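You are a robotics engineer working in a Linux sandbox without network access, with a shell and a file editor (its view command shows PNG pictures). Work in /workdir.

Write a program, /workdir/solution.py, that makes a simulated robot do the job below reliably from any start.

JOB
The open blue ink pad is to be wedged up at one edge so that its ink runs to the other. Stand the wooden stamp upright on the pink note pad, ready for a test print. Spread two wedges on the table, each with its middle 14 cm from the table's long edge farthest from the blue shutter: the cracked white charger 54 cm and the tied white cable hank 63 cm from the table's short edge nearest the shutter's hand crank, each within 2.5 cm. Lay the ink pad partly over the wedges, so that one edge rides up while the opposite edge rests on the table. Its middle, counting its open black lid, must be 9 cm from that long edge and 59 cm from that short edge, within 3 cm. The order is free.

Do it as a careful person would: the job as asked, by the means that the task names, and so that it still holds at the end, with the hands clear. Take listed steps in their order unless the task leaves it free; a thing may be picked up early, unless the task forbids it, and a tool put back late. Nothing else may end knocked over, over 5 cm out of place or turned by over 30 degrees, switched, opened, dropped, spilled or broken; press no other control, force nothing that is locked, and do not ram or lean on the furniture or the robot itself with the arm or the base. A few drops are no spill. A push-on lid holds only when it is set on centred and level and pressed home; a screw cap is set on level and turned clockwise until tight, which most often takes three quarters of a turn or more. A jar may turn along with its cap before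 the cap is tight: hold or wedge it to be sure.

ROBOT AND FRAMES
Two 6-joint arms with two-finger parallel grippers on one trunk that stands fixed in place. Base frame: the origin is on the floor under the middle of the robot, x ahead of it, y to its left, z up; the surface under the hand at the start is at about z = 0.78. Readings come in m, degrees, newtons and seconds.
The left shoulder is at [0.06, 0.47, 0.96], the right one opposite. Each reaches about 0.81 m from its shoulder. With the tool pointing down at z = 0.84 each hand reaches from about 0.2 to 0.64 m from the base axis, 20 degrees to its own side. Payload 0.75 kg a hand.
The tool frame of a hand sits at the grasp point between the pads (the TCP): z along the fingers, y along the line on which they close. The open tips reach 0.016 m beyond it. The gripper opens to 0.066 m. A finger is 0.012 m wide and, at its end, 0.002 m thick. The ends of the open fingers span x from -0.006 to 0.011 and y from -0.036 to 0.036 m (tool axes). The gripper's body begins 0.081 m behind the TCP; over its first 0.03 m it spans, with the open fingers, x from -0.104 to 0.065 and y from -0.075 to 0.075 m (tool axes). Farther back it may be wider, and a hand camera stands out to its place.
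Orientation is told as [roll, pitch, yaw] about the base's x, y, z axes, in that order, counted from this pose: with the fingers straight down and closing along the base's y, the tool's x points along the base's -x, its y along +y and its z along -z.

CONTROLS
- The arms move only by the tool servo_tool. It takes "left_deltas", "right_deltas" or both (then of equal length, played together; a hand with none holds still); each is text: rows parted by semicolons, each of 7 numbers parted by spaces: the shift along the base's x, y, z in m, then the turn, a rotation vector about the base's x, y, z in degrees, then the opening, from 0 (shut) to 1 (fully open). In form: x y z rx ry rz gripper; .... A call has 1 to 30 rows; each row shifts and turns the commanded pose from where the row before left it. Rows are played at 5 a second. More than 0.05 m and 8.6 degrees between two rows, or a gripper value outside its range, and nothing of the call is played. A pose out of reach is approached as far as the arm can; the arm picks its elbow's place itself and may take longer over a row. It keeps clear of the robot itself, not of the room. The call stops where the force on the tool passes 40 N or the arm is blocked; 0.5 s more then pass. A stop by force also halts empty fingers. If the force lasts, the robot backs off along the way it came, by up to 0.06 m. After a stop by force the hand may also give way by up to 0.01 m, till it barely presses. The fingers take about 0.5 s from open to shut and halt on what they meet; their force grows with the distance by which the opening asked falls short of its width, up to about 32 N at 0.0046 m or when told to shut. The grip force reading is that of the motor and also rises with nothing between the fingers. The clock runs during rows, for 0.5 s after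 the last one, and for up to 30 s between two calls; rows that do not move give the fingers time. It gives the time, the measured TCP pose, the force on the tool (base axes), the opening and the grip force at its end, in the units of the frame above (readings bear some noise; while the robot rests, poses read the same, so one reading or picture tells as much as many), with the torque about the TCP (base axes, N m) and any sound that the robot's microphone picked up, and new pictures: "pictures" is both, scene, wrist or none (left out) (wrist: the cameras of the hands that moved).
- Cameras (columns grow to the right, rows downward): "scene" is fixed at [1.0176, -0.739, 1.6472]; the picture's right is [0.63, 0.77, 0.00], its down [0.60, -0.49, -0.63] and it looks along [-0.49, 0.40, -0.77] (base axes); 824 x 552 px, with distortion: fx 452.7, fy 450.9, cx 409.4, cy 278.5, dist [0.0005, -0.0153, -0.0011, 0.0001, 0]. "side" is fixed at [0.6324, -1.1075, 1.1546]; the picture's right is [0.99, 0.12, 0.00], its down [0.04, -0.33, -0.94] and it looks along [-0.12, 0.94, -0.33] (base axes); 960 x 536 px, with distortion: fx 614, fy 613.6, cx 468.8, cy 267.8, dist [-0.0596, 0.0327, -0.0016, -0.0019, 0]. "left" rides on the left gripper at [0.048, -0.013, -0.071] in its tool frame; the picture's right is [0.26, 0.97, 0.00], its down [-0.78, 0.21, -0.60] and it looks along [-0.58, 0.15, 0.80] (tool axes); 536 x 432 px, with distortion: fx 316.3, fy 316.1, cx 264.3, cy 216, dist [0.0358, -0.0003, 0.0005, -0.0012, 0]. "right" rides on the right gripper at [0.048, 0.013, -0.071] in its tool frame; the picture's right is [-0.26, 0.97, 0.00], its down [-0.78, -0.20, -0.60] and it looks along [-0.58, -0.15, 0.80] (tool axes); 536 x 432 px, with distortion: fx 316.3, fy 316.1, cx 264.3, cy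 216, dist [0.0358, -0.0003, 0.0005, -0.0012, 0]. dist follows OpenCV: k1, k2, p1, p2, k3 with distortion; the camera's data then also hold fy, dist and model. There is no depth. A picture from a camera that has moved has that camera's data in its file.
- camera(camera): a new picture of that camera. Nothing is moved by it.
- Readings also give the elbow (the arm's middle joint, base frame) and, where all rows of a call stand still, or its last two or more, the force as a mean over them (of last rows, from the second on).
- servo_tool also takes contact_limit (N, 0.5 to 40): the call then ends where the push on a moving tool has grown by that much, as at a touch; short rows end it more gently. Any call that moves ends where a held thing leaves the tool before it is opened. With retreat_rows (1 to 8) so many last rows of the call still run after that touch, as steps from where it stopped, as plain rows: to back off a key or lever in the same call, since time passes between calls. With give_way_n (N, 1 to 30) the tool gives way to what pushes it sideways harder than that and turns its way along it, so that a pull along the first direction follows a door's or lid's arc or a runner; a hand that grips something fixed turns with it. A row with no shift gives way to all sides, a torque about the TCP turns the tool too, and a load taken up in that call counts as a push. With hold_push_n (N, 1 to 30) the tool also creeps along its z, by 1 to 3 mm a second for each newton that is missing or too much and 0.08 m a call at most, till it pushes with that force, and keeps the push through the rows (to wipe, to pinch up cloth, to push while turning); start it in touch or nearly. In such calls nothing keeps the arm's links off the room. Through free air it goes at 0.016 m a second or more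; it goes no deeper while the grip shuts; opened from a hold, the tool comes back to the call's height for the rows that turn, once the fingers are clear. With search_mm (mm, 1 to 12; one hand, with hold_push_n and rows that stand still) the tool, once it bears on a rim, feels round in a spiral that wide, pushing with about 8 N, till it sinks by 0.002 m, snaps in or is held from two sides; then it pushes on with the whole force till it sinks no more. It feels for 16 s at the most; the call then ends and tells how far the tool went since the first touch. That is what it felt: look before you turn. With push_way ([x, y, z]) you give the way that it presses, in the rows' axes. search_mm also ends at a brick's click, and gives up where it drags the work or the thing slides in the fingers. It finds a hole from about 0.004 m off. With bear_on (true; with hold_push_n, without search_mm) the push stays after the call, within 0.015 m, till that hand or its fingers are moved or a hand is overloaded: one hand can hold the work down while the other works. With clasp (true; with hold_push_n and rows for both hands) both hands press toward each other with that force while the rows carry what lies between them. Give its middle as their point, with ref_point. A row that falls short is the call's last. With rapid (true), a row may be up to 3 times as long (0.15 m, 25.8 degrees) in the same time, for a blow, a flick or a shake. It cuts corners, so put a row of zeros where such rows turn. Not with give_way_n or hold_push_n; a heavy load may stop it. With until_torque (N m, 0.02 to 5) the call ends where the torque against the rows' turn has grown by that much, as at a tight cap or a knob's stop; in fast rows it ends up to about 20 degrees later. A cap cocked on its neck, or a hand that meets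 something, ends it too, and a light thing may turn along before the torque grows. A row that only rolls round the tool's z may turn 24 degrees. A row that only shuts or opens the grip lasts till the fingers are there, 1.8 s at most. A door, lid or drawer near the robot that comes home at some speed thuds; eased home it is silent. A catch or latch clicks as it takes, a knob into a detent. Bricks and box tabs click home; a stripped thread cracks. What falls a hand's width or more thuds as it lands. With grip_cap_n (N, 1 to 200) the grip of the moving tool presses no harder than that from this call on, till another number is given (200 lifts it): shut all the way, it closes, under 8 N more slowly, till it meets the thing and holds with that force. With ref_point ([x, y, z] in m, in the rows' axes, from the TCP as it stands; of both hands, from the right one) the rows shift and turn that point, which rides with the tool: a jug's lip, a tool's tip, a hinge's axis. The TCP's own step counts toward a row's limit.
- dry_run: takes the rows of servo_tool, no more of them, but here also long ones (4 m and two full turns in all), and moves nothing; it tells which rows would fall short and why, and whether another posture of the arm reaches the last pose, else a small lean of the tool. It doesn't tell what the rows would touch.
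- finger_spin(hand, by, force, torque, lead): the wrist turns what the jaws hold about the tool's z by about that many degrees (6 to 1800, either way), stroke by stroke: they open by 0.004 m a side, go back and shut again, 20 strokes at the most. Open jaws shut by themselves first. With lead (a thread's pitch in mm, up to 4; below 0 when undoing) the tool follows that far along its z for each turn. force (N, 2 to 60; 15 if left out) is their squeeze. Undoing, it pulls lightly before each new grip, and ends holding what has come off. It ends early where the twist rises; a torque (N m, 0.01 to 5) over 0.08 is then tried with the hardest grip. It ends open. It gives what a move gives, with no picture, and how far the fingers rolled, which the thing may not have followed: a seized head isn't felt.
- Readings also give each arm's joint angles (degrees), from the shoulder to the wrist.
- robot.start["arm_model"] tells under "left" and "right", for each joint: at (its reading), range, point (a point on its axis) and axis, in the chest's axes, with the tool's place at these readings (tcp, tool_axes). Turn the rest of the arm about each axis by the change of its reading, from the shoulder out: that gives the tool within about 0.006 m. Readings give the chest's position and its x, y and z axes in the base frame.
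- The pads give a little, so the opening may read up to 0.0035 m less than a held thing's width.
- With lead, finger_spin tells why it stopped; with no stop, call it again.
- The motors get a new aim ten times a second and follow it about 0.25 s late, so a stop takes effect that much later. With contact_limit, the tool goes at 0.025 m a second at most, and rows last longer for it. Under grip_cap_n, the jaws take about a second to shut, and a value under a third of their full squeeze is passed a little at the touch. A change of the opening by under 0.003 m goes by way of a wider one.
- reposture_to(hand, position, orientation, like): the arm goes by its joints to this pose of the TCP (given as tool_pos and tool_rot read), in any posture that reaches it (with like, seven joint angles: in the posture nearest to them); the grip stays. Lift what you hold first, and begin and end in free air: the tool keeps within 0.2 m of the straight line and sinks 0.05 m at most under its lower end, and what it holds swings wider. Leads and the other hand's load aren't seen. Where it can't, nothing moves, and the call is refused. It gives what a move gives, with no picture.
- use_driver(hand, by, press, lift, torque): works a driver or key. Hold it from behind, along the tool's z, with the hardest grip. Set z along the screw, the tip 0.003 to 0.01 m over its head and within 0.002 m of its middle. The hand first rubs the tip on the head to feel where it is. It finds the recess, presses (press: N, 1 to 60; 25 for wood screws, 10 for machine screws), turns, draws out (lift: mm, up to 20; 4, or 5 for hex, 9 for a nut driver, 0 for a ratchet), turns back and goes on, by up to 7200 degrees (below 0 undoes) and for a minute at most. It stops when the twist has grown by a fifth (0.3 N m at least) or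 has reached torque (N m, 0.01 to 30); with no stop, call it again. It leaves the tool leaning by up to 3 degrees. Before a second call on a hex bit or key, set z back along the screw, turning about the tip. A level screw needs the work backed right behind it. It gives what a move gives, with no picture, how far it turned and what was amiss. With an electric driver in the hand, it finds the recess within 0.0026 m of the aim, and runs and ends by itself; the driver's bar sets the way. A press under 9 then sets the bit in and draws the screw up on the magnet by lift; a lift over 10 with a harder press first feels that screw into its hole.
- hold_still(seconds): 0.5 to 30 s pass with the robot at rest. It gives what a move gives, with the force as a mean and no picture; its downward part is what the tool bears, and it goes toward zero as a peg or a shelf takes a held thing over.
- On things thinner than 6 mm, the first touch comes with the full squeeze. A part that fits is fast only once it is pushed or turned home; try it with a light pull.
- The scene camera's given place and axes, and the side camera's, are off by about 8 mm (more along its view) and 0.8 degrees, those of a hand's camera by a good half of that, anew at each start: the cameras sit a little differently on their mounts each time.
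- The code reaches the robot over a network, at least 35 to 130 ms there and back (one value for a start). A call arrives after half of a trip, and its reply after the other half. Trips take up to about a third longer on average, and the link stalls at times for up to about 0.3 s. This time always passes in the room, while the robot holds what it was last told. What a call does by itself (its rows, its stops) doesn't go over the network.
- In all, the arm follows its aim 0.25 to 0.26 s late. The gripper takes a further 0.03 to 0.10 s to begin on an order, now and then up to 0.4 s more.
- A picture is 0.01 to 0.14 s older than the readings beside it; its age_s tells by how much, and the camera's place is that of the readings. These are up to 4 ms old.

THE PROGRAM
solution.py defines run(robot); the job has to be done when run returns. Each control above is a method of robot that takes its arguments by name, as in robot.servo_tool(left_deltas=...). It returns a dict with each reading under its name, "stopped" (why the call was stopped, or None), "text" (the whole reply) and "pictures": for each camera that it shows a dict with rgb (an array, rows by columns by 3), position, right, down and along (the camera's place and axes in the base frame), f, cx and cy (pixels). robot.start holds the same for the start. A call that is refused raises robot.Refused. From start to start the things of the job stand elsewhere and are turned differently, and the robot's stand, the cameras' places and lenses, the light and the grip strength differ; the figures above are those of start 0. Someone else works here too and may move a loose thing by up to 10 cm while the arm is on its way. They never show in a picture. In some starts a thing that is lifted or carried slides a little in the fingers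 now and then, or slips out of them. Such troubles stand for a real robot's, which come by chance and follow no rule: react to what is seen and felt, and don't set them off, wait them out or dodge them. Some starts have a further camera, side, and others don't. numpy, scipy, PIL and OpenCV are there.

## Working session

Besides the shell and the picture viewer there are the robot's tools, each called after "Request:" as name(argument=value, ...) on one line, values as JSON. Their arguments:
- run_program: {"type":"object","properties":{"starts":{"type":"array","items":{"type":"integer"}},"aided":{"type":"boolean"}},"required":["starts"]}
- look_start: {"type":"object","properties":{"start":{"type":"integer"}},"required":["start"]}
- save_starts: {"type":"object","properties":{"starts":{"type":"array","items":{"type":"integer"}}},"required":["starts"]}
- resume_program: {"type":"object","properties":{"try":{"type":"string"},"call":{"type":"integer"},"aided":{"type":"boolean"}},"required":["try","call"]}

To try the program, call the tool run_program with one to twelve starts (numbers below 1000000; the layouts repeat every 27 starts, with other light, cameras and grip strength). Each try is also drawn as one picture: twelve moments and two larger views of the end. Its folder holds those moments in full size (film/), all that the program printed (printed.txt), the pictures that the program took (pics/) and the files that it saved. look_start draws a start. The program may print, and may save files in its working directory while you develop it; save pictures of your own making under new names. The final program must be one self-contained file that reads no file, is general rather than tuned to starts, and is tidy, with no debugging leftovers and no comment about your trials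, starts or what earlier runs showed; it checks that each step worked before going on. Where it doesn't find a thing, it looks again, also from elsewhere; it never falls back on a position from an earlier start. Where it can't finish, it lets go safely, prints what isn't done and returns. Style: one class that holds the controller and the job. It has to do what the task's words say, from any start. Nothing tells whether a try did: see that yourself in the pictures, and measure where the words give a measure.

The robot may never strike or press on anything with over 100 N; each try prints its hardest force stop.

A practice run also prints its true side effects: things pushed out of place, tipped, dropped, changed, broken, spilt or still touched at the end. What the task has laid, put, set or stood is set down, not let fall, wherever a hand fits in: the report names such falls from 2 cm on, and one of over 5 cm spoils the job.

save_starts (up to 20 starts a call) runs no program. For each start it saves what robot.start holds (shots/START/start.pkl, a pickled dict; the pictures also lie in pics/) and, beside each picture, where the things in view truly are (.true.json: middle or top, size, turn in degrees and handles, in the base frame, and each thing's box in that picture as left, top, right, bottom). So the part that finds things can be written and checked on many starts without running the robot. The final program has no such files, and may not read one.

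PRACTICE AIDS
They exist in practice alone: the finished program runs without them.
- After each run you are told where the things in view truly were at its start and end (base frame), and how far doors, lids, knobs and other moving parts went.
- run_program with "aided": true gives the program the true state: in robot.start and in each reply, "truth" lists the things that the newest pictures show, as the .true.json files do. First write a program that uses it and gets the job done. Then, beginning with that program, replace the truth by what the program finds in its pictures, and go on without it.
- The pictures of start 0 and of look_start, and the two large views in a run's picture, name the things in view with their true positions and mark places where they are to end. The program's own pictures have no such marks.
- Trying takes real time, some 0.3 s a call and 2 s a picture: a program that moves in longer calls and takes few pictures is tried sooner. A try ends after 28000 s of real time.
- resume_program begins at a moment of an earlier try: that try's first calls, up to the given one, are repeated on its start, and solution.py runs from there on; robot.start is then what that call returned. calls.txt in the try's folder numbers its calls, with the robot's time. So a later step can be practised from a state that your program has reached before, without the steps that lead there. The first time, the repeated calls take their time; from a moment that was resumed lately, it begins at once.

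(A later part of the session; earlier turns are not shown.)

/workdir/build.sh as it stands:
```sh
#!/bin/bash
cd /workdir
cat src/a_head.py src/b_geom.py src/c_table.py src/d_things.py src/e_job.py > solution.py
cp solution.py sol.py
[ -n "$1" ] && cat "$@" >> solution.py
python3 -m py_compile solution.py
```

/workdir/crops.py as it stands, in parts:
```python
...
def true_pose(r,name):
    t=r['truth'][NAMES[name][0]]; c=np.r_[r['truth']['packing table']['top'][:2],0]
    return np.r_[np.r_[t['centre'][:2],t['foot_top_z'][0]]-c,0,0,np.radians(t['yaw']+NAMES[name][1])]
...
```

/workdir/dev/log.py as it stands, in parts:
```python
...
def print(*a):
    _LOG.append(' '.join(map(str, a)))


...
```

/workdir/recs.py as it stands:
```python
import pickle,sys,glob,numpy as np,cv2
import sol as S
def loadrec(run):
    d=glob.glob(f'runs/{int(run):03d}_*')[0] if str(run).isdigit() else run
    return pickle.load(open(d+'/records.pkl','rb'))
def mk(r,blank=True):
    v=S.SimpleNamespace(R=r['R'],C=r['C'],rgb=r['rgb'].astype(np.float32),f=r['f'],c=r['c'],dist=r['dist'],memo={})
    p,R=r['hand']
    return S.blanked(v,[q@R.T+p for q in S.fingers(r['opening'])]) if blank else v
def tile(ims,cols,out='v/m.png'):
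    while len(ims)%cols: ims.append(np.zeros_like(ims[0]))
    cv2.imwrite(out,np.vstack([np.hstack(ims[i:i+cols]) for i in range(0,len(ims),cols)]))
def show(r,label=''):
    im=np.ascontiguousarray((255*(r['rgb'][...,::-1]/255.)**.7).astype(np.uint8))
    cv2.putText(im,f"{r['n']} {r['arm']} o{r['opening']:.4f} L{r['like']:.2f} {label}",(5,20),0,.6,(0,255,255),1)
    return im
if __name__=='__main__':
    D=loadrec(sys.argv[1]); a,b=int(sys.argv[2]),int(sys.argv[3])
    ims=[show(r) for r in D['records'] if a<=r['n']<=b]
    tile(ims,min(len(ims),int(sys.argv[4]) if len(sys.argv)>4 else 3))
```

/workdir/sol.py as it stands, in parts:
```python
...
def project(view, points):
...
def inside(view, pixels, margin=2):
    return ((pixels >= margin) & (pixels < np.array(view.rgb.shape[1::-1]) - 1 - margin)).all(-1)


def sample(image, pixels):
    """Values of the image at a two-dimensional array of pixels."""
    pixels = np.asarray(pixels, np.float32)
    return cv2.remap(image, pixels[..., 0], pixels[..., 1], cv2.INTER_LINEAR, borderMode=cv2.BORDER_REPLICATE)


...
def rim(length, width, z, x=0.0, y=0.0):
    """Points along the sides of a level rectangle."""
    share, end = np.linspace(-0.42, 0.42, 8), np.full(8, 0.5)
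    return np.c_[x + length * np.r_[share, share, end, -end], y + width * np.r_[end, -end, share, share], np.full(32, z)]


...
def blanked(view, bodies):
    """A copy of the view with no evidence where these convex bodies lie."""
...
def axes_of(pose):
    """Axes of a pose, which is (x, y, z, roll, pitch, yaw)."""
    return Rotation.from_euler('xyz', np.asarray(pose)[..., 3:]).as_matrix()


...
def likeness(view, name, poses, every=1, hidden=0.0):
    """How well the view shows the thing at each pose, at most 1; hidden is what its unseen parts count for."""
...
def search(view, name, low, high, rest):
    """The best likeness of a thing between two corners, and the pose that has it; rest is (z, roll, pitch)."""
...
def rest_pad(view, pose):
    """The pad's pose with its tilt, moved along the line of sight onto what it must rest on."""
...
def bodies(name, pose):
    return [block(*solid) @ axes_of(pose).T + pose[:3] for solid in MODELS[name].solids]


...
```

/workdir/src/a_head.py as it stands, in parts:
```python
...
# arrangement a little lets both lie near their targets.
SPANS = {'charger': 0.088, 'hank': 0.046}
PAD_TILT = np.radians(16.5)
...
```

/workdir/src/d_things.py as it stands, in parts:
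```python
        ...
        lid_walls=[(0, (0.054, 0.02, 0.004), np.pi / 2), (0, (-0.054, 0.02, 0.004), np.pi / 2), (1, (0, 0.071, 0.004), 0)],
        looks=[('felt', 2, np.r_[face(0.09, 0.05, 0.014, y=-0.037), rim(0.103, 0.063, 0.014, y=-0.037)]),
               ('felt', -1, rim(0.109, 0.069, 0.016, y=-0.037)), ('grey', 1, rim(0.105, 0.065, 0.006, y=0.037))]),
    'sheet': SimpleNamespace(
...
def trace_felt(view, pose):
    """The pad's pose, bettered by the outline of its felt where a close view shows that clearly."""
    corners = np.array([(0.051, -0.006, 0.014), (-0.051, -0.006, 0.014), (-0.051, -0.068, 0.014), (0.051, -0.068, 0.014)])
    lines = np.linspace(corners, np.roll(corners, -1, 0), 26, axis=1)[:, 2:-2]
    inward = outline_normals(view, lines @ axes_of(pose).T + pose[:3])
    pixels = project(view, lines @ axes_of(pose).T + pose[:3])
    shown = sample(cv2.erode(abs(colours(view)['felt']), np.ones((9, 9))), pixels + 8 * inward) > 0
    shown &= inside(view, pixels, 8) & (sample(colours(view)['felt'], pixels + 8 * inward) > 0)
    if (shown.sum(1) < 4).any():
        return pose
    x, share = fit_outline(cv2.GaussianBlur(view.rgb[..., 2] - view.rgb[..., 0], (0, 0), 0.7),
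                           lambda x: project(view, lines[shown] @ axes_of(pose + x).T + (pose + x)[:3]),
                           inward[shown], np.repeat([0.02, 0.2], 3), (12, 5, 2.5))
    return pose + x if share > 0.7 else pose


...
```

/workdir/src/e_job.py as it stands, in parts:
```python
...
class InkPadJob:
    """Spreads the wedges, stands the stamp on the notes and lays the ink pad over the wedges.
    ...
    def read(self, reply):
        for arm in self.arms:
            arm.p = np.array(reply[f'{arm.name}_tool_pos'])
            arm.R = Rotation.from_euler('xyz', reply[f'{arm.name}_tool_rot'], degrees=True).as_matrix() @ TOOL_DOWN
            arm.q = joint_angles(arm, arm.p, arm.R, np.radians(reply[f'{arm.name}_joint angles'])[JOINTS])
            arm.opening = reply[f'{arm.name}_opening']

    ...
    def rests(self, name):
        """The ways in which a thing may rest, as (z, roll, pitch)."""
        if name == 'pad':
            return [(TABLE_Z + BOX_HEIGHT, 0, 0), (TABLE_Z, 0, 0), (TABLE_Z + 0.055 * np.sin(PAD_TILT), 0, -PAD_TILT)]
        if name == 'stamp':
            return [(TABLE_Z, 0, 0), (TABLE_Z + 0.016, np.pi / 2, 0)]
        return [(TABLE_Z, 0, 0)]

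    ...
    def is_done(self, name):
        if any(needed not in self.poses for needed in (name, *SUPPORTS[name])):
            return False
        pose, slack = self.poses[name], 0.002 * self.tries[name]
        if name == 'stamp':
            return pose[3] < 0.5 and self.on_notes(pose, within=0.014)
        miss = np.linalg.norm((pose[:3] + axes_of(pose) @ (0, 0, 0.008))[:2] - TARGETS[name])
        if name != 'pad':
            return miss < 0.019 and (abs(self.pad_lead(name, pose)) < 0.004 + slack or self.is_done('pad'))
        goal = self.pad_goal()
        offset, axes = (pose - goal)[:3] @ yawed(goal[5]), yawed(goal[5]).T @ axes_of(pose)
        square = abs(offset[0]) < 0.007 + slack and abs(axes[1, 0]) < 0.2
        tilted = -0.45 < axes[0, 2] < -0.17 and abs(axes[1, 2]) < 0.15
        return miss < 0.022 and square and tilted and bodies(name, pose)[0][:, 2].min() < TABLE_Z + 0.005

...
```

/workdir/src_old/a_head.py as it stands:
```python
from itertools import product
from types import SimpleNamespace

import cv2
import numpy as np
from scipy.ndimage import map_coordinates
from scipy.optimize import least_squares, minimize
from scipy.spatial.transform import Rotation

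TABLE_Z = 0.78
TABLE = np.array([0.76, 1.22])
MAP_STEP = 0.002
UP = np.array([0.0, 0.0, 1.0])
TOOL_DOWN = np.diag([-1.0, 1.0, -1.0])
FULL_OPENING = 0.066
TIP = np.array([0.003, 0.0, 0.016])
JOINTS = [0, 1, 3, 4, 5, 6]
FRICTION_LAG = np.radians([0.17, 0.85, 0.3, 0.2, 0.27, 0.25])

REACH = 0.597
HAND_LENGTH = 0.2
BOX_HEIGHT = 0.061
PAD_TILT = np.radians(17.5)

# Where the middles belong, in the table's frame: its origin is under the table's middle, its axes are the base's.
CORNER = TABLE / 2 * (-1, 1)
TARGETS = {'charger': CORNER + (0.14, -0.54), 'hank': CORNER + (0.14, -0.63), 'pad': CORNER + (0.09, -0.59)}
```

```bash
cd /workdir && sed -i "s/SPANS = {'charger': 0.088, 'hank': 0.046}/SPANS = {'charger': 0.088, 'hank': 0.043}/" src/a_head.py && ./build.sh && cat > t23.py <<'EOF'
import recs, glob, sys, numpy as np, sol as S, cv2
from crops import true_pose
ims=[]
for run in sorted(glob.glob('runs/016_*')):
    D=recs.loadrec(run); r=D['records'][-1]; t=r['truth']['ink pad']; v=recs.mk(r)
    v=S.blanked(v,[b for o in ('charger','hank') for b in S.bodies(o,r['poses'][o])])
    p=true_pose(r,'pad'); p[4]=-np.radians(t['tilt']); p[2]=t['centre'][2]; p[:3]-=S.axes_of(p)@(0,0,.008)
    fit,e=max((S.search(v,'pad',p[:2]-.14,p[:2]+.14,rest) for rest in S.InkPadJob.rests(None,'pad')),key=S.first)
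    e2=S.rest_pad(v,e.copy())
    print(run,np.round(1000*(e-p)[:3]),np.round(np.degrees(e-p)[3:]),'|',np.round(1000*(e2-p)[:3]),np.round(np.degrees(e2-p)[3:]),[round(float(S.likeness(v,'pad',x[None],hidden=S.UNSEEN)[0]),2) for x in (p,e,e2)])
    im=recs.show(r)
    for pose,col in ((p,(0,255,0)),(e2,(0,0,255))):
        for q in S.project(v,np.r_[S.rim(0.102,0.062,0.014,y=-0.037),S.rim(0.11,0.144,0.0)]@S.axes_of(pose).T+pose[:3]): cv2.circle(im,tuple(int(x) for x in q),1,col,-1)
    ims.append(im)
recs.tile(ims,4)
EOF
python3 t23.py
```

```text
runs/016_start0 [1. 1. 0.] [ 0. -0. -0.] | [ 2. -2. -9.] [-5. -1.  0.] [0.75, 0.83, 0.88]
runs/016_start11 [ 3. -0.  0.] [-0. -0. -0.] | [ 1. -0.  6.] [-4. -2.  1.] [0.72, 0.83, 0.69]
runs/016_start12 [2. 1. 0.] [ 0. -1.  0.] | [2. 0. 5.] [-4. -1.  1.] [0.66, 0.83, 0.69]
runs/016_start13 [ 2. -0.  0.] [ 0. -0.  0.] | [ 2. -1.  6.] [-4. -1. -0.] [0.74, 0.82, 0.66]
runs/016_start14 [  3.  -3. -15.] [ 0. 15. -2.] | [1. 1. 3.] [-3. -1.  1.] [0.58, 0.75, 0.71]
runs/016_start3 [3. 1. 0.] [-0. -1.  0.] | [ 2. -0.  3.] [-3. -0.  0.] [0.62, 0.8, 0.7]
runs/016_start6 [  2.  -3. -14.] [ 0. 14. -2.] | [1. 1. 4.] [-3. -1.  1.] [0.69, 0.78, 0.71]
runs/016_start9 [  0.  -2. -15.] [ 0. 14. -1.] | [0. 1. 2.] [-3. -1.  1.] [0.66, 0.75, 0.72]
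```

View /workdir/v/m.png

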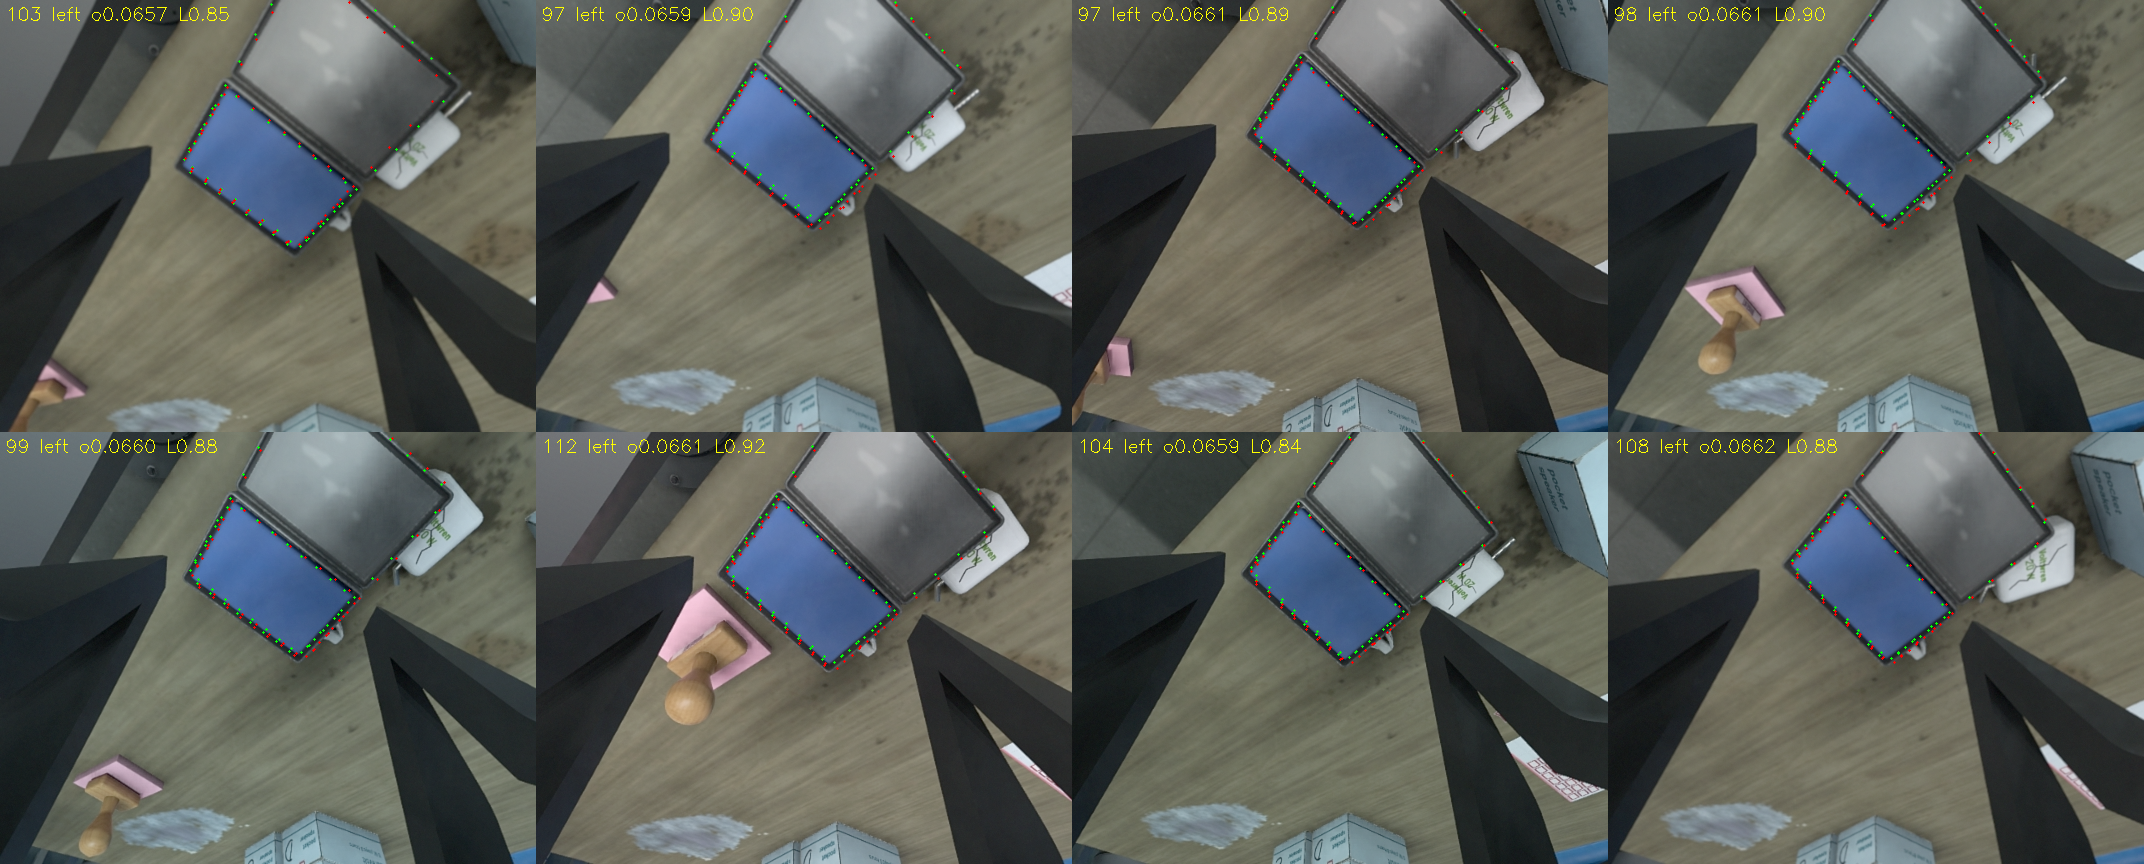

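```bash
cd /workdir && cat > t24.py <<'EOF'
import recs, glob, sys, numpy as np, sol as S, cv2
from sol import *
from crops import true_pose
views=[]
for run in sorted(glob.glob('runs/016_*')):
    D=recs.loadrec(run)
    for r in D['records'][-6:]:
        t=r['truth']['ink pad']
        if r['load'] or r['like']<.7: continue
        v=recs.mk(r); p=true_pose(r,'pad'); p[4]=-np.radians(t['tilt']); p[2]=t['centre'][2]; p[:3]-=S.axes_of(p)@(0,0,.008)
        c=np.array([(0.051, -0.006, 0.014), (-0.051, -0.006, 0.014), (-0.051, -0.068, 0.014), (0.051, -0.068, 0.014)])@axes_of(p).T+p[:3]
        if not inside(v,project(v,c),5).all() or np.linalg.norm(p[:3]-v.C)>.3: continue
        # measure the edges in the pad's plane
        img=cv2.GaussianBlur(v.rgb[..., 2] - v.rgb[..., 0], (0, 0), 0.7); out=[]
        for axis,c0,lo,hi,sg in ((0,.051,-.06,-.014,1),(0,-.051,-.06,-.014,-1),(1,-.006,-.04,.04,1),(1,-.068,-.04,.04,-1)):
            a=np.linspace(lo,hi,12); d=np.arange(-.008,.008,.0001); P=np.zeros((12,len(d),3))+.014
            P[...,axis]=c0+sg*d; P[...,1-axis]=a[:,None]
            g=-np.gradient(sample(img,project(v,P@axes_of(p).T+p[:3])),axis=1); w=(g-.6*g.max(1,keepdims=True)).clip(1e-9)
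            e=c0+sg*(w*d).sum(1)/w.sum(1); out.append(1000*np.median(e)); out.append(np.degrees(np.polyfit(a,e,1)[0]))
        cam=(v.C-p[:3])@axes_of(p)
        print(run[5:],r['n'],t['tilt'],'cam',np.round(1000*cam),'edges',np.round(out[::2],1),'L %.1f W %.1f'%(out[0]-out[2],out[4]-out[6]),'slopes',np.round(out[1::2],1))
EOF
python3 t24.py
```

```text
016_start0 79 0 cam [-89.  14. 215.] edges [ 48.7 -51.1  -5.9 -68.2] L 99.8 W 62.3 slopes [-0.1  0.   0.1 -0.1]
016_start0 81 0 cam [ 40.  84. 154.] edges [ 49.4 -52.5  -5.8 -68.5] L 102.0 W 62.7 slopes [-0.1 -3.7 -1.6 -1.8]
016_start0 99 16 cam [  1.  47. 226.] edges [ 48.6 -50.6  -5.2 -67.6] L 99.2 W 62.4 slopes [-0.   0.1 -0.2 -0.1]
016_start0 103 16 cam [ -3.  47. 210.] edges [ 48.6 -50.6  -5.  -67.4] L 99.2 W 62.4 slopes [-0.2  0.  -0.1 -0. ]
016_start11 78 0 cam [-98. -13. 216.] edges [ 49.2 -50.6  -6.3 -68.3] L 99.8 W 62.0 slopes [ 0.1 -0.1  0.  -0. ]
016_start11 80 0 cam [ 50.  84. 161.] edges [ 49.3 -52.5  -5.9 -68.4] L 101.8 W 62.5 slopes [-0.  -1.2 -0.2  1.1]
016_start11 97 16 cam [  0.  46. 231.] edges [ 48.9 -50.4  -6.5 -68.8] L 99.3 W 62.3 slopes [ 0.1  0.1 -0.3 -0.3]
016_start12 79 0 cam [-90.   3. 218.] edges [ 49.3 -50.4  -6.2 -68.1] L 99.7 W 62.0 slopes [ 0.  0.  0. -0.]
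016_start12 81 0 cam [ 45.  82. 156.] edges [ 49.5 -50.9  -5.5 -67.7] L 100.4 W 62.2 slopes [ 0.  -0.3 -2.4 -2.5]
016_start12 97 15 cam [ -8.  37. 227.] edges [ 49.3 -49.4  -5.8 -67.3] L 98.7 W 61.5 slopes [ 0.3 -0.1 -0.3 -0.3]
016_start13 79 0 cam [-93. -11. 221.] edges [ 49.2 -50.5  -6.4 -68.4] L 99.7 W 62.0 slopes [-0.  -0.1  0.1 -0.1]
016_start13 81 0 cam [ 43.  84. 157.] edges [ 49.2 -52.9  -6.3 -68.3] L 102.2 W 62.1 slopes [-0.1  9.3  2.   1. ]
016_start13 98 16 cam [ -7.  38. 235.] edges [ 48.7 -50.7  -6.2 -68.3] L 99.3 W 62.1 slopes [ 0.2  0.2 -0.3 -0.4]
016_start14 80 0 cam [-92. -12. 218.] edges [ 49.4 -50.1  -5.9 -67.7] L 99.5 W 61.8 slopes [ 0.1 -0.2 -0.1 -0.1]
016_start14 82 0 cam [ 38.  83. 156.] edges [ 49.6 -49.3  -5.8 -67.7] L 98.9 W 61.9 slopes [-0.   1.3  2.8 -1.4]
016_start14 99 15 cam [ -5.  42. 228.] edges [ 49.2 -49.4  -5.4 -66.5] L 98.5 W 61.1 slopes [ 0.  -0.6  0.2  0.3]
016_start3 94 0 cam [-94. -45. 210.] edges [ 49.1 -50.4  -5.8 -67.3] L 99.5 W 61.5 slopes [-0.3  0.1 -0.1 -0.2]
016_start3 96 0 cam [ 41.  77. 148.] edges [ 49.  -50.7  -5.3 -67. ] L 99.7 W 61.7 slopes [-0.2  7.   0.4 -1.9]
016_start3 112 15 cam [-15.  32. 221.] edges [ 48.7 -49.8  -5.8 -67.2] L 98.5 W 61.4 slopes [ 0.7  0.  -0.2 -0.1]
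016_start6 85 0 cam [-89.  -2. 220.] edges [ 48.6 -50.8  -6.2 -67.9] L 99.4 W 61.8 slopes [ 0.  0. -0.  0.]
016_start6 87 0 cam [ 44.  82. 162.] edges [ 49.2 -50.1  -5.5 -67.4] L 99.2 W 61.9 slopes [-0.   1.9 -0.1  2. ]
016_start6 104 14 cam [-17.  44. 238.] edges [ 48.8 -50.3  -5.9 -67.5] L 99.1 W 61.6 slopes [-0.2 -0.6  0.4  0.3]
016_start9 89 0 cam [-96.  -8. 214.] edges [ 48.8 -51.1  -6.1 -68.1] L 99.8 W 62.0 slopes [ 0.  -0.1  0.2  0. ]
016_start9 91 0 cam [ 41.  86. 154.] edges [ 48.5 -51.7  -6.  -68.5] L 100.2 W 62.5 slopes [-0.   3.   0.  -1.7]
016_start9 108 14 cam [-20.  33. 230.] edges [ 48.  -50.9  -5.1 -66.5] L 98.9 W 61.4 slopes [-0.  -0.6  0.2  0.1]
```

```bash
cd /workdir && python3 - <<'EOF'
p='src/d_things.py'; s=open(p).read()
s=s.replace("rim(0.103, 0.063, 0.014, y=-0.037)","rim(0.1, 0.0625, 0.014, y=-0.037)").replace("rim(0.109, 0.069, 0.016, y=-0.037)","rim(0.1065, 0.069, 0.015, y=-0.037)")
s=s.replace("corners = np.array([(0.051, -0.006, 0.014), (-0.051, -0.006, 0.014), (-0.051, -0.068, 0.014), (0.051, -0.068, 0.014)])",
"corners = (0, -0.037, 0.014) + np.array([(1, 1, 0), (-1, 1, 0), (-1, -1, 0), (1, -1, 0)]) * (0.0497, 0.031, 0)")
open(p,'w').write(s)
EOF
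./build.sh; python3 t23.py
```

```text
runs/016_start0 [-1.  1.  0.] [ 0. -0. -0.] | [-1.  1.  1.] [-1. -0.  0.] [0.85, 0.88, 0.84]
runs/016_start11 [ 1. -1.  0.] [-0. -0. -1.] | [-1. -0.  1.] [-1. -0.  0.] [0.85, 0.86, 0.84]
runs/016_start12 [2. 1. 0.] [ 0. -1. -0.] | [ 0.  1. -0.] [ 0. -1.  0.] [0.79, 0.83, 0.86]
runs/016_start13 [ 10.  -4. -15.] [ 0. 16. -2.] | [-1.  0.  1.] [-0. -0. -0.] [0.84, 0.7, 0.85]
runs/016_start14 [  2.  -3. -15.] [ 0. 15. -2.] | [ 0.  1. -0.] [ 1. -0.  0.] [0.69, 0.77, 0.86]
runs/016_start3 [2. 1. 0.] [ 0. -1.  0.] | [ 0.  1. -1.] [ 1.  0. -0.] [0.73, 0.82, 0.83]
runs/016_start6 [  1.  -4. -14.] [ 0. 14. -2.] | [-1.  0. -0.] [ 0. -0.  1.] [0.84, 0.78, 0.89]
runs/016_start9 [-2.  1.  0.] [ 0. -2.  1.] | [-2.  1. -1.] [ 1. -0.  1.] [0.74, 0.84, 0.88]
```

```bash
cd /workdir && sed -i "s/abs(axes\[1, 2\]) < 0.15/abs(axes[1, 2]) < 0.06 + 10 * slack/" src/e_job.py && ./build.sh dev/log.py
```

```text
(no output)
```

Request:
run_program(starts=[15,16,17,18,19,20,21,22,23,24,25,26], aided=true)

```text
start 15: the program ran to its end; ended at 415 s after 143 calls; force stops 0; side effects: none; picture: runs/017_start15/film.png
truly, at the start (base frame, m): rubber stamp middle [0.513, -0.161, 0.819], turned -67.0 degrees; sticky notes middle [0.354, -0.339, 0.785], turned 18.0 degrees; cracked wall charger middle [0.6, -0.272, 0.793], turned -33.0 degrees; packing table top [0.68, 0.05, 0.78], turned -90.0 degrees; tied cable hank middle [0.541, -0.069, 0.788], turned -90.0 degrees; ink pad middle [0.423, 0.25, 0.849], turned 0.0 degrees; flap of the unsealed speaker box middle [0.423, 0.185, 0.812], turned to 0.0 degrees (shut 0.0, open 70.0); unsealed speaker box middle [0.423, 0.25, 0.811], turned 0.0 degrees; curled stray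 label middle [0.638, 0.078, 0.78], turned 115.0 degrees; curled stray label end middle [0.644, 0.081, 0.784], turned to -64.0 degrees (shut 0.0, open 90.0); label sheet middle [0.706, 0.125, 0.78], turned -83.0 degrees; seal label middle [0.707, -0.232, 0.899], turned 94.0 degrees; seal end of the sealed speaker box marked f middle [0.711, -0.232, 0.903], turned to 90.0 degrees (shut 0.0, open 90.0); flap of the sealed speaker box marked f middle [0.708, -0.231, 0.874], turned to -0.0 degrees (shut 0.0, open 70.0); second strip of backing paper middle [0.738, 0.129, 0.78], turned to -4.0 degrees (shut 0.0, open 100.0)
truly, at the end (base frame, m): rubber stamp middle [0.354, -0.341, 0.829], turned -72.0 degrees; sticky notes middle [0.354, -0.339, 0.785], turned 18.0 degrees; cracked wall charger middle [0.447, 0.123, 0.793], turned -29.0 degrees; packing table top [0.68, 0.05, 0.78], turned -90.0 degrees; tied cable hank middle [0.432, 0.03, 0.788], turned -73.0 degrees; ink pad middle [0.39, 0.072, 0.803], turned 9.0 degrees; unsealed speaker box middle [0.423, 0.25, 0.811], turned 0.0 degrees; flap of the unsealed speaker box middle [0.423, 0.185, 0.812], turned to 0.0 degrees (shut 0.0, open 70.0)
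truly, parts that move: flap of the unsealed speaker box turns from 0 (shut) to 70 (open) degrees: 0 at the start, 0 to 0 on the way, 0 at the end; curled stray label end turns from 0 (shut) to 90 (open) degrees: -64 at the start, -64 to -64 on the way, -64 at the end; seal end of the sealed speaker box marked f turns from 0 (shut) to 90 (open) degrees: 90 at the start, 90 to 90 on the way, 90 at the end; flap of the sealed speaker box marked f turns from 0 (shut) to 70 (open) degrees: -0 at the start, -0 to -0 on the way, -0 at the end; second strip of backing paper turns from 0 (shut) to 100 (open) degrees: -4 at the start, -4 to -4 on the way, -4 at the end; flap of the sealed speaker box marked d turns from 0 (shut) to 70 (open) degrees: 0 at the start, 0 to 0 on the way, 0 at the end; flap of the loosely sealed speaker box turns from 0 (shut) to 70 (open) degrees: -0 at the start, -0 to -0 on the way, -0 at the end; flap of the sealed speaker box marked e turns from 0 (shut) to 70 (open) degrees: 0 at the start, 0 to 0 on the way, 0 at the end
Looking again, because row 1 steps farther than a row can; nothing moved.
Looking again, because the fingers missed the hank.
The job is done.
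cpu 87 s, robot 414 s, calls 141
SCORE charger 7,3 z13 t0 y-119 | hank -8,0 z8 t0 y17 | stamp 0,-2 z49 t0 y-72 | pad 0,2 z23 t17 y9

start 16: the program ran to its end; ended at 274 s after 111 calls; force stops 0; side effects: none; picture: runs/017_start16/film.png
truly, at the start (base frame, m): rubber stamp middle [0.602, -0.338, 0.819], turned -136.0 degrees; sticky notes middle [0.371, -0.383, 0.785], turned -83.0 degrees; cracked wall charger middle [0.352, -0.189, 0.793], turned -7.0 degrees; packing table top [0.63, 0.05, 0.78], turned -90.0 degrees; tied cable hank middle [0.548, -0.019, 0.788], turned -90.0 degrees; ink pad middle [0.413, 0.25, 0.849], turned 0.0 degrees; flap of the unsealed speaker box middle [0.413, 0.185, 0.812], turned to 0.0 degrees (shut 0.0, open 70.0); unsealed speaker box middle [0.413, 0.25, 0.811], turned 0.0 degrees; seal label middle [0.657, -0.232, 0.899], turned 94.0 degrees; seal end of the sealed speaker box marked f middle [0.661, -0.232, 0.903], turned to 90.0 degrees (shut 0.0, open 90.0); seal end of the loosely sealed speaker box middle [0.657, -0.321, 0.907], turned to 22.0 degrees (shut 0.0, open 90.0); seal label middle [0.655, -0.321, 0.899], turned 95.0 degrees; flap of the sealed speaker box marked f middle [0.658, -0.231, 0.874], turned to -0.0 degrees (shut 0.0, open 70.0); flap of the loosely sealed speaker box middle [0.657, -0.322, 0.874], turned to -0.0 degrees (shut 0.0, open 70.0); seal label middle [0.657, -0.229, 0.837], turned 97.0 degrees; seal label middle [0.657, -0.318, 0.837], turned 96.0 degrees
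truly, at the end (base frame, m): rubber stamp middle [0.372, -0.383, 0.829], turned -172.0 degrees; sticky notes middle [0.371, -0.383, 0.785], turned -83.0 degrees; cracked wall charger middle [0.403, 0.119, 0.793], turned -172.0 degrees; packing table top [0.63, 0.05, 0.78], turned -90.0 degrees; tied cable hank middle [0.384, 0.032, 0.788], turned -85.0 degrees; ink pad middle [0.342, 0.075, 0.803], turned 3.0 degrees; unsealed speaker box middle [0.413, 0.25, 0.811], turned 0.0 degrees; pocket speaker middle [0.413, 0.256, 0.805], turned 0.0 degrees; flap of the unsealed speaker box middle [0.413, 0.185, 0.812], turned to 0.0 degrees (shut 0.0, open 70.0); seal end of the loosely sealed speaker box middle [0.657, -0.321, 0.907], turned to 22.0 degrees (shut 0.0, open 90.0); seal label middle [0.655, -0.321, 0.899], turned 95.0 degrees; flap of the loosely sealed speaker box middle [0.657, -0.322, 0.874], turned to -0.0 degrees (shut 0.0, open 70.0); seal label middle [0.657, -0.232, 0.899], turned 94.0 degrees
truly, parts that move: flap of the unsealed speaker box turns from 0 (shut) to 70 (open) degrees: 0 at the start, 0 to 0 on the way, 0 at the end; seal end of the sealed speaker box marked f turns from 0 (shut) to 90 (open) degrees: 90 at the start, 90 to 90 on the way, 90 at the end; seal end of the loosely sealed speaker box turns from 0 (shut) to 90 (open) degrees: 22 at the start, 22 to 22 on the way, 22 at the end; flap of the sealed speaker box marked f turns from 0 (shut) to 70 (open) degrees: -0 at the start, -0 to -0 on the way, -0 at the end; flap of the loosely sealed speaker box turns from 0 (shut) to 70 (open) degrees: -0 at the start, -0 to -0 on the way, -0 at the end; curled stray label end turns from 0 (shut) to 90 (open) degrees: -64 at the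 start, -64 to -64 on the way, -64 at the end; second strip of backing paper turns from 0 (shut) to 100 (open) degrees: -4 at the start, -4 to -4 on the way, -4 at the end; end of the label in the tenth column of the first  turns from 0 (shut) to 90 (open) degrees: -0 at the start, -0 to -0 on the way, -0 at the end
Looking again, because the charger has moved.
The job is done.
cpu 76 s, robot 270 s, calls 110
SCORE charger 13,-1 z13 t0 y-262 | hank -6,2 z8 t0 y5 | stamp 1,0 z49 t0 y-172 | pad 2,5 z23 t15 y3

start 17: the program ran to its end; ended at 295 s after 115 calls; force stops 0; side effects: none; picture: runs/017_start17/film.png
truly, at the start (base frame, m): rubber stamp middle [0.61, -0.33, 0.819], turned 115.0 degrees; sticky notes middle [0.419, -0.154, 0.785], turned -78.0 degrees; cracked wall charger middle [0.553, -0.011, 0.793], turned -180.0 degrees; packing table top [0.63, 0.05, 0.78], turned -90.0 degrees; tied cable hank middle [0.49, 0.075, 0.788], turned -90.0 degrees; ink pad middle [0.45, 0.303, 0.849], turned 0.0 degrees; flap of the unsealed speaker box middle [0.45, 0.228, 0.812], turned to 0.0 degrees (shut 0.0, open 70.0); unsealed speaker box middle [0.45, 0.293, 0.811], turned 0.0 degrees; label sheet middle [0.656, 0.125, 0.78], turned -83.0 degrees; end of the label in the first column of the first  middle [0.692, 0.192, 0.781], turned to -0.0 degrees (shut 0.0, open 90.0); end of the label in the second column of the first middle [0.694, 0.178, 0.781], turned to -0.0 degrees (shut 0.0, open 90.0); second strip of backing paper middle [0.688, 0.129, 0.78], turned to -4.0 degrees (shut 0.0, open 100.0); end of the label in the third column of the first  middle [0.695, 0.165, 0.781], turned to -0.0 degrees (shut 0.0, open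 90.0); label in the first column of the first row middle [0.701, 0.193, 0.781], turned -83.0 degrees; end of the label in the fourth column of the first middle [0.697, 0.151, 0.781], turned to -0.0 degrees (shut 0.0, open 90.0); label in the second column of the first row middle [0.702, 0.179, 0.781], turned -83.0 degrees
truly, at the end (base frame, m): rubber stamp middle [0.421, -0.155, 0.829], turned -170.0 degrees; sticky notes middle [0.419, -0.154, 0.785], turned -78.0 degrees; cracked wall charger middle [0.396, 0.12, 0.793], turned -172.0 degrees; packing table top [0.63, 0.05, 0.78], turned -90.0 degrees; tied cable hank middle [0.382, 0.028, 0.788], turned -84.0 degrees; ink pad middle [0.337, 0.07, 0.802], turned 8.0 degrees; unsealed speaker box middle [0.45, 0.293, 0.811], turned 0.0 degrees; flap of the unsealed speaker box middle [0.45, 0.228, 0.812], turned to 0.0 degrees (shut 0.0, open 70.0); seal end of the loosely sealed speaker box middle [0.657, -0.321, 0.907], turned to 22.0 degrees (shut 0.0, open 90.0); seal label middle [0.655, -0.321, 0.899], turned 95.0 degrees
truly, parts that move: flap of the unsealed speaker box turns from 0 (shut) to 70 (open) degrees: 0 at the start, 0 to 0 on the way, 0 at the end; end of the label in the first column of the first  turns from 0 (shut) to 90 (open) degrees: -0 at the start, -0 to -0 on the way, -0 at the end; end of the label in the second column of the first turns from 0 (shut) to 90 (open) degrees: -0 at the start, -0 to -0 on the way, -0 at the end; second strip of backing paper turns from 0 (shut) to 100 (open) degrees: -4 at the start, -4 to -4 on the way, -4 at the end; end of the label in the third column of the first  turns from 0 (shut) to 90 (open) degrees: -0 at the start, -0 to -0 on the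 way, -0 at the end; end of the label in the fourth column of the first turns from 0 (shut) to 90 (open) degrees: -0 at the start, -0 to -0 on the way, -0 at the end; seal end of the sealed speaker box marked f turns from 0 (shut) to 90 (open) degrees: 90 at the start, 90 to 90 on the way, 90 at the end; end of the label in the tenth column of the first  turns from 0 (shut) to 90 (open) degrees: -0 at the start, -0 to -0 on the way, -0 at the end
Looking again, because the stamp has moved.
The job is done.
cpu 79 s, robot 291 s, calls 114
SCORE charger 6,0 z13 t0 y-262 | hank -8,-2 z8 t0 y6 | stamp 2,-1 z49 t0 y-170 | pad -3,-0 z22 t16 y8

start 18: the program ran to its end; ended at 244 s after 100 calls; force stops 0; side effects: none; picture: runs/017_start18/film.png
truly, at the start (base frame, m): rubber stamp middle [0.555, -0.351, 0.819], turned -124.0 degrees; sticky notes middle [0.402, -0.332, 0.785], turned -28.0 degrees; cracked wall charger middle [0.652, -0.152, 0.793], turned -142.0 degrees; packing table top [0.63, -0.05, 0.78], turned -90.0 degrees; tied cable hank middle [0.511, 0.081, 0.788], turned -90.0 degrees; ink pad middle [0.45, 0.258, 0.849], turned 0.0 degrees; flap of the unsealed speaker box middle [0.45, 0.193, 0.812], turned to 0.0 degrees (shut 0.0, open 70.0); unsealed speaker box middle [0.45, 0.258, 0.811], turned 0.0 degrees; curled stray label middle [0.588, -0.022, 0.78], turned 115.0 degrees; curled stray label end middle [0.594, -0.019, 0.784], turned to -64.0 degrees (shut 0.0, open 90.0); seal label middle [0.657, -0.332, 0.899], turned 94.0 degrees; seal end of the sealed speaker box marked f middle [0.661, -0.332, 0.903], turned to 90.0 degrees (shut 0.0, open 90.0); label sheet middle [0.656, 0.025, 0.78], turned -83.0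 degrees; flap of the sealed speaker box marked f middle [0.658, -0.331, 0.874], turned to -0.0 degrees (shut 0.0, open 70.0); seal end of the loosely sealed speaker box middle [0.657, -0.421, 0.907], turned to 22.0 degrees (shut 0.0, open 90.0); seal label middle [0.655, -0.421, 0.899], turned 95.0 degrees
truly, at the end (base frame, m): rubber stamp middle [0.401, -0.333, 0.829], turned -117.0 degrees; sticky notes middle [0.402, -0.332, 0.785], turned -28.0 degrees; cracked wall charger middle [0.393, 0.025, 0.793], turned -82.0 degrees; packing table top [0.63, -0.05, 0.78], turned -90.0 degrees; tied cable hank middle [0.383, -0.07, 0.788], turned -82.0 degrees; ink pad middle [0.334, -0.026, 0.802], turned 8.0 degrees; unsealed speaker box middle [0.45, 0.258, 0.811], turned 0.0 degrees; flap of the unsealed speaker box middle [0.45, 0.193, 0.812], turned to 0.0 degrees (shut 0.0, open 70.0)
truly, parts that move: flap of the unsealed speaker box turns from 0 (shut) to 70 (open) degrees: 0 at the start, 0 to 0 on the way, 0 at the end; curled stray label end turns from 0 (shut) to 90 (open) degrees: -64 at the start, -64 to -64 on the way, -64 at the end; seal end of the sealed speaker box marked f turns from 0 (shut) to 90 (open) degrees: 90 at the start, 90 to 90 on the way, 90 at the end; flap of the sealed speaker box marked f turns from 0 (shut) to 70 (open) degrees: -0 at the start, -0 to -0 on the way, -0 at the end; seal end of the loosely sealed speaker box turns from 0 (shut) to 90 (open) degrees: 22 at the start, 22 to 22 on the way, 22 at the end; flap of the loosely sealed speaker box turns from 0 (shut) to 70 (open) degrees: -0 at the start, -0 to -0 on the way, -0 at the end; flap of the sealed speaker box marked d turns from 0 (shut) to 70 (open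) degrees: 0 at the start, 0 to 0 on the way, 0 at the end; second strip of backing paper turns from 0 (shut) to 100 (open) degrees: -4 at the start, -4 to -4 on the way, -4 at the end
The job is done.
cpu 62 s, robot 240 s, calls 99
SCORE charger 3,5 z13 t0 y-172 | hank -7,0 z8 t0 y8 | stamp -1,-1 z49 t0 y-117 | pad -6,4 z22 t15 y8

start 19: the program ran to its end; ended at 289 s after 113 calls; force stops 0; side effects: none; picture: runs/017_start19/film.png
truly, at the start (base frame, m): rubber stamp middle [0.494, -0.29, 0.819], turned 132.0 degrees; sticky notes middle [0.341, -0.185, 0.785], turned 111.0 degrees; cracked wall charger middle [0.487, -0.103, 0.793], turned -98.0 degrees; packing table top [0.58, 0.1, 0.78], turned -90.0 degrees; tied cable hank middle [0.519, 0.045, 0.788], turned -90.0 degrees; ink pad middle [0.444, 0.3, 0.849], turned 0.0 degrees; flap of the unsealed speaker box middle [0.444, 0.235, 0.812], turned to 0.0 degrees (shut 0.0, open 70.0); unsealed speaker box middle [0.444, 0.3, 0.811], turned 0.0 degrees; curled stray label end middle [0.544, 0.131, 0.784], turned to -64.0 degrees (shut 0.0, open 90.0); curled stray label middle [0.538, 0.128, 0.78], turned 115.0 degrees; seal label middle [0.607, -0.182, 0.899], turned 94.0 degrees; seal end of the sealed speaker box marked f middle [0.611, -0.182, 0.903], turned to 90.0 degrees (shut 0.0, open 90.0); flap of the sealed speaker box marked f middle [0.608, -0.181, 0.874], turned to -0.0 degrees (shut 0.0, open 70.0); label sheet middle [0.606, 0.175, 0.78], turned -83.0 degrees; seal end of the loosely sealed speaker box middle [0.607, -0.271, 0.907], turned to 22.0 degrees (shut 0.0, open 90.0); seal label middle [0.607, -0.179, 0.837], turned 97.0 degrees
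truly, at the end (base frame, m): rubber stamp middle [0.34, -0.184, 0.829], turned 111.0 degrees; sticky notes middle [0.341, -0.185, 0.785], turned 111.0 degrees; cracked wall charger middle [0.346, 0.17, 0.793], turned 7.0 degrees; packing table top [0.58, 0.1, 0.78], turned -90.0 degrees; tied cable hank middle [0.33, 0.077, 0.788], turned -85.0 degrees; ink pad middle [0.285, 0.121, 0.802], turned 6.0 degrees; unsealed speaker box middle [0.444, 0.3, 0.811], turned 0.0 degrees; flap of the unsealed speaker box middle [0.444, 0.235, 0.812], turned to 0.0 degrees (shut 0.0, open 70.0); seal end of the loosely sealed speaker box middle [0.607, -0.271, 0.907], turned to 22.0 degrees (shut 0.0, open 90.0); seal label middle [0.605, -0.271, 0.899], turned 95.0 degrees; flap of the loosely sealed speaker box middle [0.607, -0.272, 0.874], turned to -0.0 degrees (shut 0.0, open 70.0); seal label middle [0.607, -0.269, 0.837], turned 96.0 degrees; seal label middle [0.607, -0.182, 0.899], turned 94.0 degrees; seal end of the sealed speaker box marked f middle [0.611, -0.182, 0.903], turned to 90.0 degrees (shut 0.0, open 90.0); flap of the sealed speaker box marked f middle [0.608, -0.181, 0.874], turned to -0.0 degrees (shut 0.0, open 70.0); flap of the sealed speaker box marked e middle [0.608, -0.266, 0.812], turned to 0.0 degrees (shut 0.0, open 70.0)
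truly, parts that move: flap of the unsealed speaker box turns from 0 (shut) to 70 (open) degrees: 0 at the start, 0 to 0 on the way, 0 at the end; curled stray label end turns from 0 (shut) to 90 (open) degrees: -64 at the start, -64 to -64 on the way, -64 at the end; seal end of the sealed speaker box marked f turns from 0 (shut) to 90 (open) degrees: 90 at the start, 90 to 90 on the way, 90 at the end; flap of the sealed speaker box marked f turns from 0 (shut) to 70 (open) degrees: -0 at the start, -0 to -0 on the way, -0 at the end; seal end of the loosely sealed speaker box turns from 0 (shut) to 90 (open) degrees: 22 at the start, 22 to 22 on the way, 22 at the end; flap of the loosely sealed speaker box turns from 0 (shut) to 70 (open) degrees: -0 at the start, -0 to -0 on the way, -0 at the end; flap of the sealed speaker box marked d turns from 0 (shut) to 70 (open) degrees: 0 at the start, 0 to 0 on the way, 0 at the end; flap of the sealed speaker box marked e turns from 0 (shut) to 70 (open) degrees: 0 at the start, 0 to 0 on the way, 0 at the end
Looking again, because the charger has moved.
The job is done.
cpu 77 s, robot 285 s, calls 112
SCORE charger 6,0 z13 t0 y-83 | hank -10,-3 z8 t0 y5 | stamp -1,1 z49 t0 y111 | pad -5,1 z22 t15 y6

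start 20: the program ran to its end; ended at 284 s after 120 calls; force stops 0; side effects: none; picture: runs/017_start20/film.png
truly, at the start (base frame, m): rubber stamp middle [0.49, -0.203, 0.819], turned 9.0 degrees; sticky notes middle [0.414, -0.377, 0.785], turned -103.0 degrees; cracked wall charger middle [0.668, -0.136, 0.793], turned 108.0 degrees; packing table top [0.63, 0.0, 0.78], turned -90.0 degrees; tied cable hank middle [0.422, -0.108, 0.788], turned -90.0 degrees; ink pad middle [0.509, 0.214, 0.849], turned 0.0 degrees; flap of the unsealed speaker box middle [0.508, 0.135, 0.812], turned to 0.0 degrees (shut 0.0, open 70.0); unsealed speaker box middle [0.508, 0.2, 0.811], turned 0.0 degrees; seal label middle [0.657, -0.282, 0.899], turned 94.0 degrees; seal end of the sealed speaker box marked f middle [0.661, -0.282, 0.903], turned to 90.0 degrees (shut 0.0, open 90.0); flap of the sealed speaker box marked f middle [0.658, -0.281, 0.874], turned to -0.0 degrees (shut 0.0, open 70.0); curled stray label middle [0.588, 0.029, 0.78], turned 115.0 degrees; curled stray label end middle [0.594, 0.031, 0.784], turned to -64.0 degrees (shut 0.0, open 90.0); seal label middle [0.657, -0.279, 0.837], turned 97.0 degrees; seal end of the loosely sealed speaker box middle [0.657, -0.371, 0.907], turned to 22.0 degrees (shut 0.0, open 90.0); seal label middle [0.655, -0.371, 0.899], turned 95.0 degrees
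truly, at the end (base frame, m): rubber stamp middle [0.415, -0.378, 0.829], turned -13.0 degrees; sticky notes middle [0.414, -0.377, 0.785], turned -103.0 degrees; cracked wall charger middle [0.397, 0.072, 0.793], turned -175.0 degrees; packing table top [0.63, 0.0, 0.78], turned -90.0 degrees; tied cable hank middle [0.381, -0.021, 0.788], turned -83.0 degrees; ink pad middle [0.336, 0.02, 0.802], turned 6.0 degrees; unsealed speaker box middle [0.508, 0.2, 0.811], turned 0.0 degrees; flap of the unsealed speaker box middle [0.508, 0.135, 0.812], turned to 0.0 degrees (shut 0.0, open 70.0)
truly, parts that move: flap of the unsealed speaker box turns from 0 (shut) to 70 (open) degrees: 0 at the start, 0 to 0 on the way, 0 at the end; seal end of the sealed speaker box marked f turns from 0 (shut) to 90 (open) degrees: 90 at the start, 90 to 90 on the way, 90 at the end; flap of the sealed speaker box marked f turns from 0 (shut) to 70 (open) degrees: -0 at the start, -0 to -0 on the way, -0 at the end; curled stray label end turns from 0 (shut) to 90 (open) degrees: -64 at the start, -64 to -64 on the way, -64 at the end; seal end of the loosely sealed speaker box turns from 0 (shut) to 90 (open) degrees: 22 at the start, 22 to 22 on the way, 22 at the end; second strip of backing paper turns from 0 (shut) to 100 (open) degrees: -4 at the start, -4 to -4 on the way, -4 at the end; end of the label in the eighth column of the first turns from 0 (shut) to 90 (open) degrees: -0 at the start, -0 to -0 on the way, -0 at the end; end of the label in the ninth column of the first  turns from 0 (shut) to 90 (open) degrees: -0 at the start, -0 to -0 on the way, -0 at the end
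solution.py:1325: RuntimeWarning: invalid value encountered in arccos
  self.say('pick', name, arm.name, 'skew %.0f' % np.degrees(skew), 'lean %.0f roll %.0f' % (np.degrees(np.arccos(-R[2, 2])), np.degrees(np.arcsin(R[2, 1]))), np.round(np.degrees(self.posture(arm, p, R))))
Looking again, because the fingers missed the pad.
The job is done.
cpu 76 s, robot 280 s, calls 119
SCORE charger 7,2 z13 t0 y-265 | hank -9,-1 z8 t0 y7 | stamp 1,-1 z49 t0 y-13 | pad -4,-0 z22 t16 y6

start 21: the program ran to its end; ended at 284 s after 114 calls; force stops 0; side effects: none; picture: runs/017_start21/film.png
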